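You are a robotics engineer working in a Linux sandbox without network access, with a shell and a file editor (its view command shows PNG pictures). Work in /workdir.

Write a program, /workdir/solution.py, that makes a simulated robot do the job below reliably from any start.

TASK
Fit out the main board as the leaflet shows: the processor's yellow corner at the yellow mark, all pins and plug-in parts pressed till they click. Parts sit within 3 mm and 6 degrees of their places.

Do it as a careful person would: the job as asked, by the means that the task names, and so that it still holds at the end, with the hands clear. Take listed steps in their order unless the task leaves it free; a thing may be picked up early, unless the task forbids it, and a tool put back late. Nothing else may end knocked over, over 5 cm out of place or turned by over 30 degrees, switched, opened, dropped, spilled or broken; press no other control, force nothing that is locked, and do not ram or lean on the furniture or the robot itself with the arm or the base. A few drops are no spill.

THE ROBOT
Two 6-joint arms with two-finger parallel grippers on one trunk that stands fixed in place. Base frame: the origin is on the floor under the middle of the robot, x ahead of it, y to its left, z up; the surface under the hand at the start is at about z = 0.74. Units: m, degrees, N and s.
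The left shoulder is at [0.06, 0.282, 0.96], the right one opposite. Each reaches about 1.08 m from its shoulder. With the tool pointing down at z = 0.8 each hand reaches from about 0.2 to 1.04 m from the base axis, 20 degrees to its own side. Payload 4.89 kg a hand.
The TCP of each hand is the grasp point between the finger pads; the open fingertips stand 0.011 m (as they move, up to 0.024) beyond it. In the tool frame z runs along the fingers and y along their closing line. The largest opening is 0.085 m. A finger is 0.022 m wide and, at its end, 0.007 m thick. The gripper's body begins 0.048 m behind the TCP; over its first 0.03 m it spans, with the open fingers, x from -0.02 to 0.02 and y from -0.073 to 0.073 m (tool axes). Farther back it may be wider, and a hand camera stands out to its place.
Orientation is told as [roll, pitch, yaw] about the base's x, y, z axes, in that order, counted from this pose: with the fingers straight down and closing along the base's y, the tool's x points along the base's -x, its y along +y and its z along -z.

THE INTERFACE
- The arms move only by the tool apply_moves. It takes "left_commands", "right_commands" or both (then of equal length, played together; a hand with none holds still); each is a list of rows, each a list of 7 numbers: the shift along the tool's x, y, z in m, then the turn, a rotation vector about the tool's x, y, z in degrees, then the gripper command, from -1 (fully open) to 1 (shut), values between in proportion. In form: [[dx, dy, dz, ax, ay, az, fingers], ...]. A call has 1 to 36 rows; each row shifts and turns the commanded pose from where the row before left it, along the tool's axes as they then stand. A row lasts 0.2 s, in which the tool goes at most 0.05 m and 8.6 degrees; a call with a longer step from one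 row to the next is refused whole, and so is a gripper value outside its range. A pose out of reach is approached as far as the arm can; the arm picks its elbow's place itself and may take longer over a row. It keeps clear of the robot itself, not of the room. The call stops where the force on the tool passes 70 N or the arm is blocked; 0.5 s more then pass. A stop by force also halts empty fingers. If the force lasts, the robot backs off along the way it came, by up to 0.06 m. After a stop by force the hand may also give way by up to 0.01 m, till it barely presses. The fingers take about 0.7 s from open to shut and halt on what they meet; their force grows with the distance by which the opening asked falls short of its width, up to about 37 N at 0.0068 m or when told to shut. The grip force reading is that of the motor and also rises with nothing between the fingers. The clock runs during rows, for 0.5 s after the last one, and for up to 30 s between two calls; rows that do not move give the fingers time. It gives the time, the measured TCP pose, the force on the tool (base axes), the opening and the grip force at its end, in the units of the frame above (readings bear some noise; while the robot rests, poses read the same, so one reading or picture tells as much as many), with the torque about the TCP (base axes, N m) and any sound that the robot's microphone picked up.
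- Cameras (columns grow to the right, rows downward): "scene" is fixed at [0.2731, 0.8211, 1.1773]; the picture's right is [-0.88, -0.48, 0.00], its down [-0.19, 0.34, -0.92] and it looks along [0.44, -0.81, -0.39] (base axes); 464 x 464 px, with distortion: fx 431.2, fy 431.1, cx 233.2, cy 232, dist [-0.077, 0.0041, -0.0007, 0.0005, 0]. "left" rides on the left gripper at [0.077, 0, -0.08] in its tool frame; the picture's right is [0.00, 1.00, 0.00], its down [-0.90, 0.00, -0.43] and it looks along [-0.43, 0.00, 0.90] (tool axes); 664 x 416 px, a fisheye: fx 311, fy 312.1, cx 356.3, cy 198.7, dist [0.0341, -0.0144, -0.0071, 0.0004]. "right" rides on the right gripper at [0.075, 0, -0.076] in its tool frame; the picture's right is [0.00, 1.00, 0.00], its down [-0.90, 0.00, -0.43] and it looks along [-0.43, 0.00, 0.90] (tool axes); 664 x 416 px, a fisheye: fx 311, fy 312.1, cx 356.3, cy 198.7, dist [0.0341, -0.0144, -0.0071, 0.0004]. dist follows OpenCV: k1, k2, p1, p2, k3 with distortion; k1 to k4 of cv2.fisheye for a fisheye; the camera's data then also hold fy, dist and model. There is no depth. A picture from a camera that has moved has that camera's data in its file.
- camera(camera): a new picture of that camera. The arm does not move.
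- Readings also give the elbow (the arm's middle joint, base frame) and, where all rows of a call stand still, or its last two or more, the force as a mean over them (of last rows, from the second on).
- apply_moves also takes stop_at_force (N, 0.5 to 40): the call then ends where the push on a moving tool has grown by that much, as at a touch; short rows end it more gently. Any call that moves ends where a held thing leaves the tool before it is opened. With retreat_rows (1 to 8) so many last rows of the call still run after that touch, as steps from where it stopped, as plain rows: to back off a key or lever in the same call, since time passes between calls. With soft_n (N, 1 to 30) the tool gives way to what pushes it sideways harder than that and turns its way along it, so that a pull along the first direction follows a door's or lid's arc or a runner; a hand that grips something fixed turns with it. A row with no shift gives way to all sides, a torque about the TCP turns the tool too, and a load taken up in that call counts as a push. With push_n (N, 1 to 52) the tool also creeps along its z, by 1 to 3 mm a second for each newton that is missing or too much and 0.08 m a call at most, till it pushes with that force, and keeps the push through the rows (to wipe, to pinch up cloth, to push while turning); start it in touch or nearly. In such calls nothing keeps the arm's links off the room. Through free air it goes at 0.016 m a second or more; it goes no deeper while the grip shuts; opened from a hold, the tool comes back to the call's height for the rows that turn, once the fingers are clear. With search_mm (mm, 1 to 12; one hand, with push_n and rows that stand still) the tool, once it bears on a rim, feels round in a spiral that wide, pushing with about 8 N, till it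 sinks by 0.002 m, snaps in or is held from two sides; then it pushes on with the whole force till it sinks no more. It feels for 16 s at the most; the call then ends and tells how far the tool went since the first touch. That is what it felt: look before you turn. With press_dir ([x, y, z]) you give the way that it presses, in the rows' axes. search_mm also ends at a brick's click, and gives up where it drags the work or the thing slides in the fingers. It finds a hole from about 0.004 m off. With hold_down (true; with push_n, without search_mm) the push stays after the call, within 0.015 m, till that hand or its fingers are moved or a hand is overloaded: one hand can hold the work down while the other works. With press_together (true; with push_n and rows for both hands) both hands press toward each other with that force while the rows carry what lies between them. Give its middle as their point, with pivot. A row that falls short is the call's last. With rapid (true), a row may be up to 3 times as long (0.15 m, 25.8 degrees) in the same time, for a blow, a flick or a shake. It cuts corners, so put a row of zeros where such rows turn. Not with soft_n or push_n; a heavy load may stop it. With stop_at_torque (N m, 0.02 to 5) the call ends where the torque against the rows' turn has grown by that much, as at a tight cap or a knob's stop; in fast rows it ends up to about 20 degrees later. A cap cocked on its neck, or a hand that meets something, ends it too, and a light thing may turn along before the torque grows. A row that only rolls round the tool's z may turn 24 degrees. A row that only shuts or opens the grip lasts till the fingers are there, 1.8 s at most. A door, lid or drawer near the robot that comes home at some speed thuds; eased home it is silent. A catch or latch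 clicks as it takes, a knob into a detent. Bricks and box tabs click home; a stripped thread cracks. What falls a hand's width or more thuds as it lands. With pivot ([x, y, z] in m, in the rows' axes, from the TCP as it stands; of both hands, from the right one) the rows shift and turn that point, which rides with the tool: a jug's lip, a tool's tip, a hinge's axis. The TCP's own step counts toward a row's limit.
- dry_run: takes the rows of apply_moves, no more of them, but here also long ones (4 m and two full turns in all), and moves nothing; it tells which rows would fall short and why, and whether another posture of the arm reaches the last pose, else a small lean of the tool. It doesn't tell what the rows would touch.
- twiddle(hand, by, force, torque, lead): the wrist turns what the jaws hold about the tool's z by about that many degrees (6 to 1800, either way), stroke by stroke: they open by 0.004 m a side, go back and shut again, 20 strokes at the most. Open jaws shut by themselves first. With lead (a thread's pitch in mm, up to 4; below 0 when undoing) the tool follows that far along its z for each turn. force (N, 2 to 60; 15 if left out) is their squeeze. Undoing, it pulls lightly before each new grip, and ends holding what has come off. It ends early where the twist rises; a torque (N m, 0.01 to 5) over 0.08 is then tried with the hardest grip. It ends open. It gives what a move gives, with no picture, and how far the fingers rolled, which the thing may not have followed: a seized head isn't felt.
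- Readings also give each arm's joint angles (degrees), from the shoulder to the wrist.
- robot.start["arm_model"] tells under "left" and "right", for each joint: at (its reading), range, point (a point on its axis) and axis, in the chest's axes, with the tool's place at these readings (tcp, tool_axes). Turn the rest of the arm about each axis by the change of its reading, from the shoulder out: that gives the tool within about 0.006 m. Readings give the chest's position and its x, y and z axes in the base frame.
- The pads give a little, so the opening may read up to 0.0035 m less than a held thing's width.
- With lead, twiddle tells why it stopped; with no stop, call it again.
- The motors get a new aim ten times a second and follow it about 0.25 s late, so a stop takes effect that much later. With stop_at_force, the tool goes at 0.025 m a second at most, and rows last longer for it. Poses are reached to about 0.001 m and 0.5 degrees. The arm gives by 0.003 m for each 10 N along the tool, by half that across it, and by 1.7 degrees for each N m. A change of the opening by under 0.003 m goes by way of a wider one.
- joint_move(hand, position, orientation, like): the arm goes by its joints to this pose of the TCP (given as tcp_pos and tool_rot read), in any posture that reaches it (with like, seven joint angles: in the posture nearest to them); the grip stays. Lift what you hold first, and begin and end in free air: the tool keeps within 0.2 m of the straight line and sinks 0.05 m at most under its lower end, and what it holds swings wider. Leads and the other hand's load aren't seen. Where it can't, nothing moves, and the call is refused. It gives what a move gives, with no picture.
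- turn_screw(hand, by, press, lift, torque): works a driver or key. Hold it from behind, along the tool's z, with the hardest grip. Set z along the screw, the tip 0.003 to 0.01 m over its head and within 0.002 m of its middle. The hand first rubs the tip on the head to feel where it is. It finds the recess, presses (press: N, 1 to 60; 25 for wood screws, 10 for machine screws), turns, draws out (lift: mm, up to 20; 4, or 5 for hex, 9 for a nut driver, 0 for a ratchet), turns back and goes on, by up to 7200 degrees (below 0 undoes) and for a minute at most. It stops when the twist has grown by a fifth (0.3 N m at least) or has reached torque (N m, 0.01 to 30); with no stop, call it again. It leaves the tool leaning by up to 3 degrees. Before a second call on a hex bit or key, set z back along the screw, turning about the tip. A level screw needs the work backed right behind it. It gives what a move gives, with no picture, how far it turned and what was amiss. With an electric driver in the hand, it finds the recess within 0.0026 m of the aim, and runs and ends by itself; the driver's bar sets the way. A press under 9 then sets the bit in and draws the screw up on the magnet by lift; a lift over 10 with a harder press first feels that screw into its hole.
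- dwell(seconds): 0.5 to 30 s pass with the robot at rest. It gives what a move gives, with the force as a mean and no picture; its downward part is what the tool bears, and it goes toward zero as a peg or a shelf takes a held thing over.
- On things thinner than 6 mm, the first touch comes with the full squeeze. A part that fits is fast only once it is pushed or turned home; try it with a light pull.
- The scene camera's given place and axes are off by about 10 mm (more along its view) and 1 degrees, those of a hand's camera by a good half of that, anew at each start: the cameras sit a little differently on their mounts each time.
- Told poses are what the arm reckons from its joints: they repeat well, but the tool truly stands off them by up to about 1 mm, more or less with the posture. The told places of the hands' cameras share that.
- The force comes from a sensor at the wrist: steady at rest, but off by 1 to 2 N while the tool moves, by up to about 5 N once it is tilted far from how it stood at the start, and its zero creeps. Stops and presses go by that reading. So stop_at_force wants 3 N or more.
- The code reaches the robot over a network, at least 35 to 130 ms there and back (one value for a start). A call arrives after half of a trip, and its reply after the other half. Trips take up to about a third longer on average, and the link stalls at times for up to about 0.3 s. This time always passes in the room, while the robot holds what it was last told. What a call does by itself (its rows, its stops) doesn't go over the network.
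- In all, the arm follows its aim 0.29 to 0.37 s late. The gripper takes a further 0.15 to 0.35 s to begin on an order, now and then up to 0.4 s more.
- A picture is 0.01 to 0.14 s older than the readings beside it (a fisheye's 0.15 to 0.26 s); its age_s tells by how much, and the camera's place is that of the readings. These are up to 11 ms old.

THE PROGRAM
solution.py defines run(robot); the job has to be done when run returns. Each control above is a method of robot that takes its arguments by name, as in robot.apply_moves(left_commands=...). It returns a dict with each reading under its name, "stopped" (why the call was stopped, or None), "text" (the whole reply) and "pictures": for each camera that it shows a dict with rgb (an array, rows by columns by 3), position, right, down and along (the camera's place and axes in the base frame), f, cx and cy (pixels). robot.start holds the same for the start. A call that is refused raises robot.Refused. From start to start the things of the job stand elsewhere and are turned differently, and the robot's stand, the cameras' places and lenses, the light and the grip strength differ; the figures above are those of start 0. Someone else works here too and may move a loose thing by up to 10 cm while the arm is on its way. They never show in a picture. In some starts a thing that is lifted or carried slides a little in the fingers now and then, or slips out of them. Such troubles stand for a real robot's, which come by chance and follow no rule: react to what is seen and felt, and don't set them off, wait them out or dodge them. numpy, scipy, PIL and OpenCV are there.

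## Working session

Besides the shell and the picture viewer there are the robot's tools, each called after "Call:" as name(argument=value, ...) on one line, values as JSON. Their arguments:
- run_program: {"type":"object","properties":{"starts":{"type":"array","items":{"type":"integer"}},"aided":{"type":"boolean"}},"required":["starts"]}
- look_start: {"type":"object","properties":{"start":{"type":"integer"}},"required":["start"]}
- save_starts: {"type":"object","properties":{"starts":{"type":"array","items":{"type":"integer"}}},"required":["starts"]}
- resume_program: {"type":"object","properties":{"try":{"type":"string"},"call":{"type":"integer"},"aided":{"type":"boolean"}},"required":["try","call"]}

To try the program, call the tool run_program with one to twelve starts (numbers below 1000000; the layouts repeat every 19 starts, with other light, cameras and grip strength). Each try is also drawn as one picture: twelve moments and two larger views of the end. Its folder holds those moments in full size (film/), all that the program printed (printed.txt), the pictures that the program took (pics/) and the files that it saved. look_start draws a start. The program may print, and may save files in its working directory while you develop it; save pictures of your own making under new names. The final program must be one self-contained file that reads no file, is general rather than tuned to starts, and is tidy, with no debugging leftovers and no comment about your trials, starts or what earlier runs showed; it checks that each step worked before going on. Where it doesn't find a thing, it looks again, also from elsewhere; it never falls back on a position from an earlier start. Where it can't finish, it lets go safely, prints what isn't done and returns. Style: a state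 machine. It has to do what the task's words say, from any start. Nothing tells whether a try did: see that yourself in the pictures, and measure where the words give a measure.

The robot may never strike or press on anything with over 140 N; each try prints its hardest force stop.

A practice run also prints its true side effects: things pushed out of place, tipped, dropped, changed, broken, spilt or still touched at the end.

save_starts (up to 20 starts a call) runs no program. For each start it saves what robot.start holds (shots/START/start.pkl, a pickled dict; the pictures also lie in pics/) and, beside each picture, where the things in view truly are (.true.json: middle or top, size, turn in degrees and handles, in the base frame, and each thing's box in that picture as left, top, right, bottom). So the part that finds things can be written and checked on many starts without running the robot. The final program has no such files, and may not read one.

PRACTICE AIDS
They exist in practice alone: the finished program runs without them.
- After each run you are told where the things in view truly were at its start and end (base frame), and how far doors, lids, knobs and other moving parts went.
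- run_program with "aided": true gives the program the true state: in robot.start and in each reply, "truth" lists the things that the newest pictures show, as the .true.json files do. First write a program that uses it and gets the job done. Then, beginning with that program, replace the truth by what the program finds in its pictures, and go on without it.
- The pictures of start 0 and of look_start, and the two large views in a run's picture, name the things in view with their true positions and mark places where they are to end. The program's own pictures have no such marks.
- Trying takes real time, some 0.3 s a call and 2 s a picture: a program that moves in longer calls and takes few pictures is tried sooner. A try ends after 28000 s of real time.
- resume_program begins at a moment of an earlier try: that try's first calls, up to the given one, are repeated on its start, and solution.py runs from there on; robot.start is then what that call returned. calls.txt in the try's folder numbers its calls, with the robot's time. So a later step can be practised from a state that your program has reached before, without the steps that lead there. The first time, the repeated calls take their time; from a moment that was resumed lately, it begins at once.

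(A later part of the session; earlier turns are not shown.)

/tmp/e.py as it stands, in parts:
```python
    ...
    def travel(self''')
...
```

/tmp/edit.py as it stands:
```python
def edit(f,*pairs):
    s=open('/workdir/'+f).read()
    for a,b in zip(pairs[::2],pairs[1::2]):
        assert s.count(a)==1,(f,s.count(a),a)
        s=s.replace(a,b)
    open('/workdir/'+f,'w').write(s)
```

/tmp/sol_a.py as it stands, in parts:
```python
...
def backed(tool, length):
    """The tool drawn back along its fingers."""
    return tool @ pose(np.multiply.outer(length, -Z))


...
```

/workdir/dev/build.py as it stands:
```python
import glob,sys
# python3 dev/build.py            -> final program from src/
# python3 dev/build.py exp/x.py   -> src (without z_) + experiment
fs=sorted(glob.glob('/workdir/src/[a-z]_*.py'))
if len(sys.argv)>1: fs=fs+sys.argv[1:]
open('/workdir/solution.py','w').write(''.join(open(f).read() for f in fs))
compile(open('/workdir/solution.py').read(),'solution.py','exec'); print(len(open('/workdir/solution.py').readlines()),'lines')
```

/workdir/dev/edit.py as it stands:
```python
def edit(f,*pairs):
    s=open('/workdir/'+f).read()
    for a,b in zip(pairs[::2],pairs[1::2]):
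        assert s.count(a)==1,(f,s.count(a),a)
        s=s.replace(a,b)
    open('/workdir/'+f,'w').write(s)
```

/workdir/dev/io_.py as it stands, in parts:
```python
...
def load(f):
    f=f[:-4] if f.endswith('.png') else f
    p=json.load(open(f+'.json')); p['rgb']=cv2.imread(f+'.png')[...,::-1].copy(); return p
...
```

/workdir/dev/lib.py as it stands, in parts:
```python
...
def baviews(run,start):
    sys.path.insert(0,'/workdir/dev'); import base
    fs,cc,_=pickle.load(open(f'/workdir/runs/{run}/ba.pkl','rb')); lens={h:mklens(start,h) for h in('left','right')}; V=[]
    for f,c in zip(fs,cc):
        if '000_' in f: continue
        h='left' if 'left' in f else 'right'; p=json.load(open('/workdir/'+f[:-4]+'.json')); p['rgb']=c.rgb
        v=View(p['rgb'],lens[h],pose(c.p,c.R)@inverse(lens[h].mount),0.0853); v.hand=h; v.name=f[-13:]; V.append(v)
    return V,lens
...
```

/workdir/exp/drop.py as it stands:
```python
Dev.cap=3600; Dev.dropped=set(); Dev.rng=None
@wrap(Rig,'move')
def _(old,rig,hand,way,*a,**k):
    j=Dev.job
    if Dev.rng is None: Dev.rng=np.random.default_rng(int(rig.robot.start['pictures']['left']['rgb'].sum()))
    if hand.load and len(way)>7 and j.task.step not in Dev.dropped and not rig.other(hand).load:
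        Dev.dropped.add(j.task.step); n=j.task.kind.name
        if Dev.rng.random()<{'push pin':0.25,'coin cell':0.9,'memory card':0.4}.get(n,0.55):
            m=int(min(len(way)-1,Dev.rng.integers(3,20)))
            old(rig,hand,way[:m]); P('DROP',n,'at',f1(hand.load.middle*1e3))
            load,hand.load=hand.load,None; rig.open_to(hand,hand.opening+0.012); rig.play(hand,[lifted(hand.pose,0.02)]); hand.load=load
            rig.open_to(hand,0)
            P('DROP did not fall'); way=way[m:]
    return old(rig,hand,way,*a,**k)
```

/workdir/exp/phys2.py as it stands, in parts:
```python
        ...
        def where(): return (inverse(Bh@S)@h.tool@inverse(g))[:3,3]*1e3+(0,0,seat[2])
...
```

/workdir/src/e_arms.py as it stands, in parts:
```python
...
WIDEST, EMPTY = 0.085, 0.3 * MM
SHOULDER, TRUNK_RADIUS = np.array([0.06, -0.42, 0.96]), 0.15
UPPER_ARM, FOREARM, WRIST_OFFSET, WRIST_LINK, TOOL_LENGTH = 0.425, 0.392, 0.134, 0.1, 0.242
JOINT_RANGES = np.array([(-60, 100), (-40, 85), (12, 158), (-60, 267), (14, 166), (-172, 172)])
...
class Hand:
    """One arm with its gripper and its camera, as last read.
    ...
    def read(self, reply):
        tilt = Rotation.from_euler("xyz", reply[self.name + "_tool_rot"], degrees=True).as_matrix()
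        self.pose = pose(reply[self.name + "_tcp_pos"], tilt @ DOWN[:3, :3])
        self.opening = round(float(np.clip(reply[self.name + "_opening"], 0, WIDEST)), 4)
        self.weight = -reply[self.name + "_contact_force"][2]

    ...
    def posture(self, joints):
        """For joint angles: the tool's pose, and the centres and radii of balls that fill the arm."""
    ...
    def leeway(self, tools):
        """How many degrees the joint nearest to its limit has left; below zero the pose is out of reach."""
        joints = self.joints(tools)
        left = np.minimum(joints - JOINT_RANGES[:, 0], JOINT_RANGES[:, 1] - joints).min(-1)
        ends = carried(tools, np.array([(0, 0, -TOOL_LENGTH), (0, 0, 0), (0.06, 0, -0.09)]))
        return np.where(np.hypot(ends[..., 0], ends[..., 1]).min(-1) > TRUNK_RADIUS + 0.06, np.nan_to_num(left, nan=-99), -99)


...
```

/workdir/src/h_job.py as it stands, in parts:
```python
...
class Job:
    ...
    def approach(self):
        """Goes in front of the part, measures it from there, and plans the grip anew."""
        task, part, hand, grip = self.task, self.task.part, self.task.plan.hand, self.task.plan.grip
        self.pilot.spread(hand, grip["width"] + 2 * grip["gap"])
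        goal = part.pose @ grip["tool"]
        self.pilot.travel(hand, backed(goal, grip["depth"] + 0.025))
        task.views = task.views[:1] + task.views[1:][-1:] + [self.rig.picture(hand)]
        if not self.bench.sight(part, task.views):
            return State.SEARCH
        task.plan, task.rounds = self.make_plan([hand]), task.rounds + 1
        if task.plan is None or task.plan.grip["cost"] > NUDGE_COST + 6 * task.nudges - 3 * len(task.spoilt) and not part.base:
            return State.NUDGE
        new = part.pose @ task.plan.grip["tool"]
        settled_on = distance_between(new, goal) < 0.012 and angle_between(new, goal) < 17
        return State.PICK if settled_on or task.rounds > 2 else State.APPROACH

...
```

```bash
cd /workdir; python3 - <<'E'
import sys; sys.path.insert(0,'/workdir/dev')
from edit import edit
edit('src/e_arms.py',
'''SHOULDER, TRUNK_RADIUS = np.array([0.06, -0.42, 0.96]), 0.15
''','''SHOULDER, TRUNK_ROOM, SHOULDER_ROOM = np.array([0.06, -0.42, 0.96]), 0.21, 0.275
''',
'''        return np.where(np.hypot(ends[..., 0], ends[..., 1]).min(-1) > TRUNK_RADIUS + 0.06, np.nan_to_num(left, nan=-99), -99)
''','''        clear = (np.hypot(ends[..., 0], ends[..., 1]).min(-1) > TRUNK_ROOM) \\
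            & (np.linalg.norm(ends[..., 0, :] - SHOULDER * (1, self.side, 1), axis=-1) > SHOULDER_ROOM)
        return np.where(clear, np.nan_to_num(left, nan=-99), -99)
''')
edit('src/h_job.py',
'''        self.pilot.travel(hand, backed(goal, grip["depth"] + 0.025))
''','''        task.spoilt.append(goal)
        self.pilot.travel(hand, backed(goal, grip["depth"] + 0.025))
        task.spoilt.pop()
''')
E
grep -n TRUNK_RADIUS src/*.py dev/*.py exp/*.py | head; cat > dev/t1.py <<'E'
exec(open('/workdir/dev/lib.py').read())
st=pickle.load(open('/workdir/shots/0/start.pkl','rb')); L,R=Hand('left',st),Hand('right',st)
for H in (L,R):
    T=H.posture(np.array([63.4,48.1,78.5,116.2,133.0,104.9]))[0]; print(H.leeway(T),H.leeway(H.home),H.leeway(np.array([T,H.home])))
E
python3 dev/t1.py; cat src/d_finding.py
```

```text
-99.0 22.38651701538566 [-99.    22.39]
-99.0 22.38651701538566 [-99.    22.39]


# ---------------------------------------------------------------- what stands where

class Relief:
    """The height of everything in a list of (shape, pose), on a grid over the bench."""

    CELL, CORNER, SIZE = 1.5 * MM, np.array([0.15, -0.75]), np.array([800, 1100])

    def __init__(self, scene):
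        self.maps = {0: np.full(self.SIZE, TABLE_Z, np.float32)}
        for shape, T in scene:
            for solid, planes in zip(shape.solids, shape.planes):
                corners = apply(T, solid.corners())
                if corners[:, 2].max() > TABLE_Z + MM:
                    normals = planes[:, :3] @ T[:3, :3].T
                    self.raise_to(corners, normals, planes[:, 3] + normals @ T[:3, 3])

    def raise_to(self, corners, normals, offsets):
        (i0, j0), (i1, j1) = self.cells(corners.min(0) - self.CELL), self.cells(corners.max(0) + self.CELL)
        x, y = self.CORNER[0] + np.arange(i0, i1 + 1) * self.CELL, self.CORNER[1] + np.arange(j0, j1 + 1) * self.CELL
        offsets = offsets + 0.4 * self.CELL * np.hypot(normals[:, 0], normals[:, 1])
        slack = offsets[:, None, None] - normals[:, 0, None, None] * x[:, None] - normals[:, 1, None, None] * y
        rising = normals[:, 2] > 1e-4
        top = np.minimum((slack[rising] / normals[rising, 2, None, None]).min(0), corners[:, 2].max())
        inside = np.all(slack[~rising] >= normals[~rising, 2, None, None] * top - 1e-6, 0)
        patch = self.maps[0][i0:i1 + 1, j0:j1 + 1]
        patch[inside] = np.maximum(patch, top)[inside]

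    def cells(self, points):
        index = np.clip(np.rint((points[..., :2] - self.CORNER) / self.CELL).astype(int), 0, self.SIZE - 1)
        return index[..., 0], index[..., 1]

    def widened(self, margin):
        """The highest thing within margin cells of each cell; with a margin below zero, the lowest."""
        if margin not in self.maps:
            kernel = cv2.getStructuringElement(cv2.MORPH_ELLIPSE if 0 < margin < 8 else cv2.MORPH_RECT,
                                               (2 * abs(margin) + 1,) * 2)
            self.maps[margin] = (cv2.dilate if margin > 0 else cv2.erode)(self.maps[0], kernel)
        return self.maps[margin]

    def height(self, points, margin=0):
        return self.widened(margin)[self.cells(points)]

    def headroom(self, poses, points, margin):
        """For each pose: how far the lowest of its points is above whatever is under it."""
        rows = poses[:, :3].astype(np.float32)
        rows[:, :2, 3] -= self.CORNER
        rows[:, :2] /= self.CELL
        columns = np.vstack([points.T, np.ones(len(points))]).astype(np.float32)
        room, chunk = np.zeros(len(poses)), 30000 // len(points) + 1
        for first in range(0, len(poses), chunk):
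            i, j, z = rows[first:first + chunk].transpose(1, 0, 2) @ columns
            under = cv2.remap(self.widened(margin), j, i, cv2.INTER_NEAREST, borderMode=cv2.BORDER_REPLICATE)
            room[first:first + chunk] = np.min(z - under, 1)
        return room


# ---------------------------------------------------------------- finding things by their colours

TONE_AXES = np.array([[1 / 3, 1 / 3, 1 / 3], [1, -1, 0], [0.5, 0.5, -1]], np.float32)
TONE_LOW, TONE_STEP, TONE_COUNT = np.array([2.3, -1.0, -0.9]), np.array([0.11, 0.04, 0.04]), np.array([30, 60, 64])


def tones(rgb):
    """Brightness and two measures of hue, on which a change of light acts as a shift."""
    return np.log(rgb + np.float32(10)) @ TONE_AXES.T


def likelihood_table():
    """The log likelihood of each tone, for each colour of the palette."""
    grid = TONE_LOW + np.indices(TONE_COUNT).reshape(3, -1).T * TONE_STEP
    rows = []
    for name, colour in zip(PALETTE, COLOURS):
        brighter, darker = SHADING.get(name, (0.25, 0.45))
        miss, hue = grid - tones(colour), tones(colour)[1:]
        noise = 0.02 + 2.0 / np.exp(grid[:, 0])
        along, across = noise + 0.2 * np.linalg.norm(hue), noise + 0.05 * np.linalg.norm(hue)
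        way = unit(hue + 1e-6)
        squares = (miss[:, 0] / np.where(miss[:, 0] > 0, brighter, darker)) ** 2 \
            + (miss[:, 1:] @ way / along) ** 2 + (miss[:, 1:] @ (way[::-1] * (1, -1)) / across) ** 2
        rows.append(np.log(np.exp(-squares / 2) * (name != "any") / ((brighter + darker) * along * across) + 1.0))
    return np.array(rows, np.float32)


LIKELIHOOD = likelihood_table()
YAWS = turn(Z, np.arange(0, 360, 5))
SURE, FAIR, FAINT = 0.55, 0.42, 0.28


class Evidence:
    """Tells for a view how much better a colour explains a pixel than the things already known do."""

    STRIDE = 3

    def __init__(self, view, scene):
        self.view, self.camera = view, inverse(view.place)
        width, height = view.lens.size // self.STRIDE * self.STRIDE
        grid = np.dstack(np.meshgrid(np.arange(1.0, width, self.STRIDE), np.arange(1.0, height, self.STRIDE)))
        self.depth = np.where(view.lens.shows(grid), np.inf, 0)
        self.colour = np.full(self.depth.shape, ANY, np.uint8)
        self.rays = view.rays(grid).reshape(-1, 3).astype(np.float32)
        self.paint(view.hands)
        self.open = cv2.erode(np.isinf(self.depth).astype(np.uint8), np.ones((5, 5))) > 0
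        self.paint(scene)
        rgb = cv2.GaussianBlur(view.rgb[:height, :width].astype(np.float32), (0, 0), 0.7)
        known = self.open & (self.colour != ANY)
        self.gain = self.balance(rgb[1::self.STRIDE, 1::self.STRIDE][known], COLOURS[self.colour[known]])
        level = np.clip(np.rint((tones(rgb / self.gain) - TONE_LOW) / TONE_STEP), 0, TONE_COUNT - 1).astype(np.int32)
        self.tone = np.ravel_multi_index(tuple(level.transpose(2, 0, 1)), TONE_COUNT).astype(np.int32)
        self.explain([])

    def balance(self, seen, expected):
        """The gain of each channel, from the pixels that have about the expected hue."""
        gain = self.view.lens.tint
        ratio = np.vstack([np.log((seen + 10) / (expected + 10)), gain])
        for width in (0.25, 0.12, 0.08):
            miss = np.linalg.norm((ratio - gain) @ TONE_AXES.T / (5, 1, 1), axis=1)
            gain = np.median(ratio[miss <= max(width, miss.min())], 0)
        return np.exp(gain).astype(np.float32)

    def paint(self, scene):
        for rays, depths, colours in zip(*[np.array_split(a, 6) for a in (self.rays, self.depth.ravel(), self.colour.ravel())]):
            depth, _, colour, _ = trace(scene, self.view.eye, rays)
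            nearer = depth < depths
            depths[nearer], colours[nearer] = depth[nearer], colour[nearer]

    def enlarged(self, image):
        return np.repeat(np.repeat(image, self.STRIDE, 0), self.STRIDE, 1)

    def explain(self, scene):
        """Counts these things among the known ones."""
        self.paint(scene)
        kernel = np.ones((3, 3))
        nearby = (self.colour, cv2.erode(self.colour, kernel), cv2.dilate(self.colour, kernel))
        self.known = np.max([LIKELIHOOD[self.enlarged(colour), self.tone] for colour in nearby], 0).clip(1.5).astype(np.float16)
        self.most = np.where(cv2.dilate((self.colour == ANY).astype(np.uint8), kernel), 0.3, 3.0).astype(np.float32)
        self.front = np.where(self.open, self.depth + 4 * MM, 0).astype(np.float32)

    def weigh(self, seen, colours):
        """For points in the camera's frame: the evidence for their colours, and whether they are in plain view."""
        pixel = np.clip(np.rint(self.view.lens.pixels(seen)).astype(np.int32), 0, self.view.lens.size - 4)
        fine = pixel[..., 1], pixel[..., 0]
        coarse = fine[0] // self.STRIDE, fine[1] // self.STRIDE
        gain = np.clip(LIKELIHOOD[colours, self.tone[fine]] - self.known[fine], -2.5, self.most[coarse])
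        return gain - 0.3, np.einsum("...k,...k", seen, seen) < self.front[coarse] ** 2

    def shows(self, point):
        return self.weigh(apply(self.camera, point + 10 * MM * Z), ANY)[1]


def support(evidence, kind, poses, count):
    """For each pose of a shape: the evidence summed over its surface in view, and the size of that surface."""
    points, normals, colours = [column[:count] for column in kind.skin]
    total, area = 0.0, 1e-9
    for one in evidence:
        local = (one.camera @ poses).astype(np.float32)
        eye = -np.einsum("nij,ni->nj", local[:, :3, :3], local[:, :3, 3]) - kind.shape.middle
        facing = np.maximum(unit(eye) @ normals.T, 0) * np.minimum(0.25 / np.linalg.norm(eye, axis=1), 1.5)[:, None]
        gain, visible = one.weigh(carried(local, points), colours)
        total = total + np.sum(facing * np.where(visible, gain, -0.1), 1)
        area = area + np.sum(facing * visible, 1)
    return total / len(points), area / len(points)


def likely_places(kind, evidence, relief, centre, reach, count):
    """The places near centre where the colours of a shape stand out most."""
    shape = kind.shape
    step = max(3 * MM, shape.radius / 8)
    axes = [np.arange(middle - half, middle + half, step) for middle, half in zip(centre, reach)]
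    grid = np.stack(np.meshgrid(*axes, [0.0], indexing="ij"), -1)[:, :, 0]
    grid[..., 2] = relief.height(grid, -6) + min(np.ptp(shape.corners, axis=0).min() * 0.7, 0.02)
    share = np.bincount(kind.skin[2], kind.skin[1][:, 2] ** 2 if kind.flat else None) / len(kind.skin[2])
    main = np.nonzero(share > 0.4 * share.max())[0]
    total, views = np.zeros(grid.shape[:2]), np.full(grid.shape[:2], 0.5)
    for one in evidence:
        gain, visible = one.weigh(apply(one.camera, grid).astype(np.float32), main[:, None, None])
        gain = np.maximum(gain, -0.6) * share[main, None, None]
        total, views = total + (gain.max(0) if shape.radius < 0.07 else np.maximum(gain, 0).sum(0)) * visible, views + visible
    shaded = relief.height(grid, 8) > relief.height(grid, -6) + 12 * MM
    total = cv2.GaussianBlur(np.maximum(total, 0) / views * (1 - 0.6 * shaded), (0, 0), 0.3 * shape.radius / step)
    width = int(shape.radius / step / 3) * 2 + 3
    peaks = (total == cv2.dilate(total, np.ones((width, width)))) & (total > 0.02)
    return grid[peaks][np.argsort(-total[peaks])[:count]]


def settled(shape, poses, relief):
    """The poses, lifted where they would sink into what they lie on."""
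    poses[:, 2, 3] -= np.minimum(relief.headroom(poses, shape.tips, -6) + MM, 0)
    return poses


def climb(kind, poses, evidence, relief):
    """Improves each pose by trying random steps from it."""
    shape, flat, count, tries = kind.shape, kind.flat, len(poses), 28
    scale = np.r_[np.array([1, 1, 0 if flat else 0.8]) * (0.002 + shape.radius / 10), np.radians([8 * (not flat)] * 2 + [9])]
    for size, detail in zip(np.geomspace(1, 0.15, 12), np.geomspace(120, 400, 12).astype(int)):
        steps = RANDOM.normal(size=(count, tries, 6)) * scale * size * (RANDOM.random((count, tries, 6)) < 0.6)
        steps[:, 0] = 0
        tried = np.tile(np.eye(4), (count, tries, 1, 1))
        tried[..., :3, :3] = Rotation.from_rotvec(steps[..., 3:].reshape(-1, 3)).as_matrix().reshape(count, tries, 3, 3) \
            @ poses[:, None, :3, :3]
        tried[..., :3, 3] = carried(poses, shape.middle[None]) + steps[..., :3] - tried[..., :3, :3] @ shape.middle
        tried = tried.reshape(-1, 4, 4) if flat else settled(shape, tried.reshape(-1, 4, 4), relief)
        scores = support(evidence, kind, tried, detail)[0].reshape(count, tries)
        poses = tried.reshape(count, tries, 4, 4)[np.arange(count), scores.argmax(1)]
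    return poses


def distinct(kind, poses, scores, degrees, count):
    """The best of some poses, leaving out those that are turned much like a better one."""
    chosen = []
    while len(chosen) < count and np.isfinite(scores).any():
        chosen.append(poses[scores.argmax()])
        scores = np.where(kind.turn_between(chosen[-1], poses) > degrees, scores, -np.inf)
    return np.array(chosen)


def best_placed(evidence, point, count=4):
    """The views that show a point from nearest by."""
    showing = [one for one in evidence if one.shows(point)]
    return sorted(showing, key=lambda one: np.linalg.norm(one.view.eye - point))[:count]


def unlikeliness(kind, T, scene):
    """What speaks against a part's resting at T: it seldom lies so, it is sunk into something, or it floats."""
    feet = [apply(place, np.multiply(foot, MM)) for shape, place in scene for name, foot, *_ in PLACES.get(shape, ())
            if name == kind.name]
    if T[2, 2] > 0.95 and any(np.linalg.norm((T[:3, 3] - foot) * (1, 1, 0.4)) < 4 * MM for foot in feet):
        return 0.0
    points = apply(T, kind.shape.cloud[::len(kind.shape.cloud) // 250 + 1])
    gaps = np.min([shape.clearance(apply(inverse(place), points), 0.008) for shape, place in scene], 0)
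    return 0.12 * kind.odd(T) + 1.2 * max(np.mean(gaps < -MM) - 0.08, 0) + 0.1 * (gaps.min() > 5 * MM)


class Sighting:
    """A pose of a thing, fitted to its edges and weighed by its colours.

    lingers tells whether the last of the views, too, bears it out.
    """

    def __init__(self, kind, guess, evidence, scene, slack=None):
        slack = slack or ((5, 5, 0.2, 0.1, 0.1, 3) if kind.flat else (3, 3, 3, 8, 8, 8))
        fit = Fit(kind.shape, guess, [one.view for one in evidence], slack, scene, (8, 4, 2) if kind.flat else (5, 3, 2))
        total, area = support(evidence, kind, fit.pose[None], 1500)
        self.fit, self.pose, self.score, self.colours = fit, kind.righted(fit.pose), fit.score, total[0] / area[0]
        self.merit = fit.score + 0.1 * np.clip(self.colours, -2, 1.5) - (0 if kind.flat else unlikeliness(kind, self.pose, scene))
        matched, seen = fit.edges[-1].score(fit.pose)
        self.lingers = matched > 0.13 * seen - 2
        self.plausible = self.merit > FAINT and self.score > FAINT - 0.03

    def lead_over(self, other):
        return self.fit.lead_over(other.fit) + 0.1 * (self.colours - other.colours)


def best_sighting(kind, guesses, evidence, scene):
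    """The best of the poses that some guesses lead to, or of those that look much like it."""
    views = [one.view for one in evidence]
    if not kind.flat:
        guesses = [Fit(kind.bulk, guess, views, (4, 4, 3, 6, 6, 10), scene, (9, 5)).pose for guess in guesses] \
            + guesses[:1]
    best = max((Sighting(kind, guess, evidence, scene) for guess in guesses), key=lambda s: s.merit)
    for slip in kind.slips if best.score > 0.15 else []:
        while (moved := Sighting(kind, best.pose @ slip, evidence, scene)).merit > best.merit + 0.005:
            best = moved
    flipped = [Sighting(kind, best.pose @ flip, evidence, scene) for flip in kind.flips if best.score > 0.15]
    best = max([best, *flipped], key=lambda s: s.lead_over(best))
    if kind.pivot is not None and 0.1 < best.score < SURE:
        pivot = pose(apply(best.pose, kind.pivot * MM))
        level = frame(pivot[:3, 3], X, Z) @ shift(*-kind.pivot)
        best = max([best] + [Sighting(kind, pivot @ yaw @ inverse(pivot) @ level, evidence, scene) for yaw in YAWS[::4]],
                   key=lambda s: s.merit)
    return best


def guesses_at(kind, rests, place, evidence, relief):
    """The distinct poses near a place that suit the colours best."""
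    shape = kind.shape
    poses = np.repeat([yaw @ rest for rest in rests for yaw in YAWS], 24 if kind.flat else 12 // len(rests), 0)
    offsets = RANDOM.normal(size=(len(poses), 3)) * min(shape.radius * 0.22, 0.02) * (1, 1, 0)
    poses[:, :3, 3] = place + offsets - poses[:, :3, :3] @ shape.middle
    poses[:, 2, 3] -= relief.headroom(poses, shape.tips, -6)
    totals = support(evidence, kind, poses, 240 if kind.flat else 120)[0]
    poses = climb(kind, distinct(kind, poses, totals, min(50, 100 / len(kind.twins) + 10), 7), evidence, relief)
    totals, areas = support(evidence, kind, poses, 1500)
    fair = (totals >= totals.max() - 0.4 * abs(totals.max())) & (totals > -0.35 * areas)
    return list(distinct(kind, poses, np.where(fair, totals, -np.inf), 12, 4))


def search(kind, evidence, scene, centre, reach, expected=(), doubted=()):
    """The best plausible sighting of a thing within reach of centre, or None.

    The expected poses are tried first. At the doubted places it has been looked for in vain.
    """
    def rank(sighting):
        middle = apply(sighting.pose, kind.shape.middle)
        return sighting.merit - 0.12 * sum(np.linalg.norm(middle - place) < 0.012 for place in doubted)

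    relief = Relief([] if kind.flat else scene)
    sightings = []
    for guess in expected:
        near = best_placed(evidence, guess[:3, 3])
        if near:
            sightings.append(Sighting(kind, guess, near, scene))
            if sightings[-1].plausible and rank(sightings[-1]) > SURE - 0.2:
                return sightings[-1]
    places = likely_places(kind, evidence, relief, centre, reach, 10)
    trials = [(kind.rests[0], place) for place in [*places[:4], *places[:1], *places[4:]]] \
        + [(rests, place) for rests in kind.rests[1:] for place in places[:2]]
    for count, (rests, place) in enumerate(trials):
        if any(rank(sighting) > max(SURE - 0.03 * count, FAIR) for sighting in sightings):
            break
        near = best_placed(evidence, place)
        guesses = guesses_at(kind, rests, place, near, relief) if near else []
        if guesses:
            sightings.append(best_sighting(kind, guesses, near, scene))
    return max((sighting for sighting in sightings if sighting.plausible), key=rank, default=None)


def find_mat(views):
    """Roughly where the blue mat is: in the rectangle that holds most blue and least bare bench."""
    step = 4
    grid = np.mgrid[300:1200:step, -600:700:step, 0:1][..., 0].transpose(1, 2, 0) * MM + TABLE_Z * Z
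    votes = np.zeros(grid.shape[:2])
    for view in views:
        pixels = view.pixels(grid)
        shown = view.lens.shows(pixels)
        tone = tones(sample(cv2.blur(view.rgb, (3, 3)), pixels))
        tone -= np.median(tone[shown & (tone[..., 0] > np.percentile(tone[shown, 0], 80))], 0) - tones(COLOURS[TABLE])
        blue = np.linalg.norm((tone - tones(COLOURS[COLOUR_INDEX["blue mat"]]))[..., 1:], axis=2) < 0.17
        votes += shown * (blue - 0.3 * (tone[..., 0] > tones(COLOURS[TABLE])[0] - 0.25))
    votes = cv2.blur(votes, (640 // step, 334 // step), borderType=cv2.BORDER_CONSTANT)
    return pose(grid.reshape(-1, 3)[votes.argmax()])


def find_leaflet(views, room):
    """The pose of the leaflet: the one at which its border stands out brightest from what is round it."""
    foot = [((-7, y, 0), (2, y, 4)) for y in range(-200, 201, 10)]
    sides = [((z * np.tan(np.radians(30)), side * 215, z), (z * np.tan(np.radians(30)), side * 206, z))
             for side in (-1, 1) for z in range(5, 120, 7)]
    poses = np.array([room @ shift(x, y) @ turn(Z, yaw) for x in range(100, 200, 4) for y in range(-100, 101, 5)
                      for yaw in np.arange(-9, 9.1, 1.5)])
    points, votes = np.array(foot + sides).reshape(-1, 3) * MM, np.zeros(len(poses))
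    for view in views:
        light, paper = tones(cv2.blur(view.rgb, (3, 3)))[..., 0], np.log(np.percentile(view.rgb, 90)) - 0.25
        for some in np.array_split(np.arange(len(poses)), 25):
            pixels = view.pixels(carried(poses[some], points))
            outer, inner = sample(light, pixels).reshape(len(some), -1, 2).T
            votes[some] += np.sum(np.clip(inner - outer, -0.2, 0.25) * (inner > paper) * view.lens.shows(pixels[:, 1::2]).T, 0)
    return poses[votes.argmax()]
```

```bash
cd /workdir; sed -i "s/if hand.load and len(way)>7 and/if hand.load and len(way)>(4 if j.task.kind.disc else 7) and/; s/'coin cell':0.9/'coin cell':1.0/; s/.get(n,0.55)/.get(n,0.4)/; s/'push pin':0.25/'push pin':0.2/; s/'memory card':0.4/'memory card':0.3/" exp/drop.py; python3 dev/build.py exp/log.py exp/drop.py
```

```text
2835 lines
```

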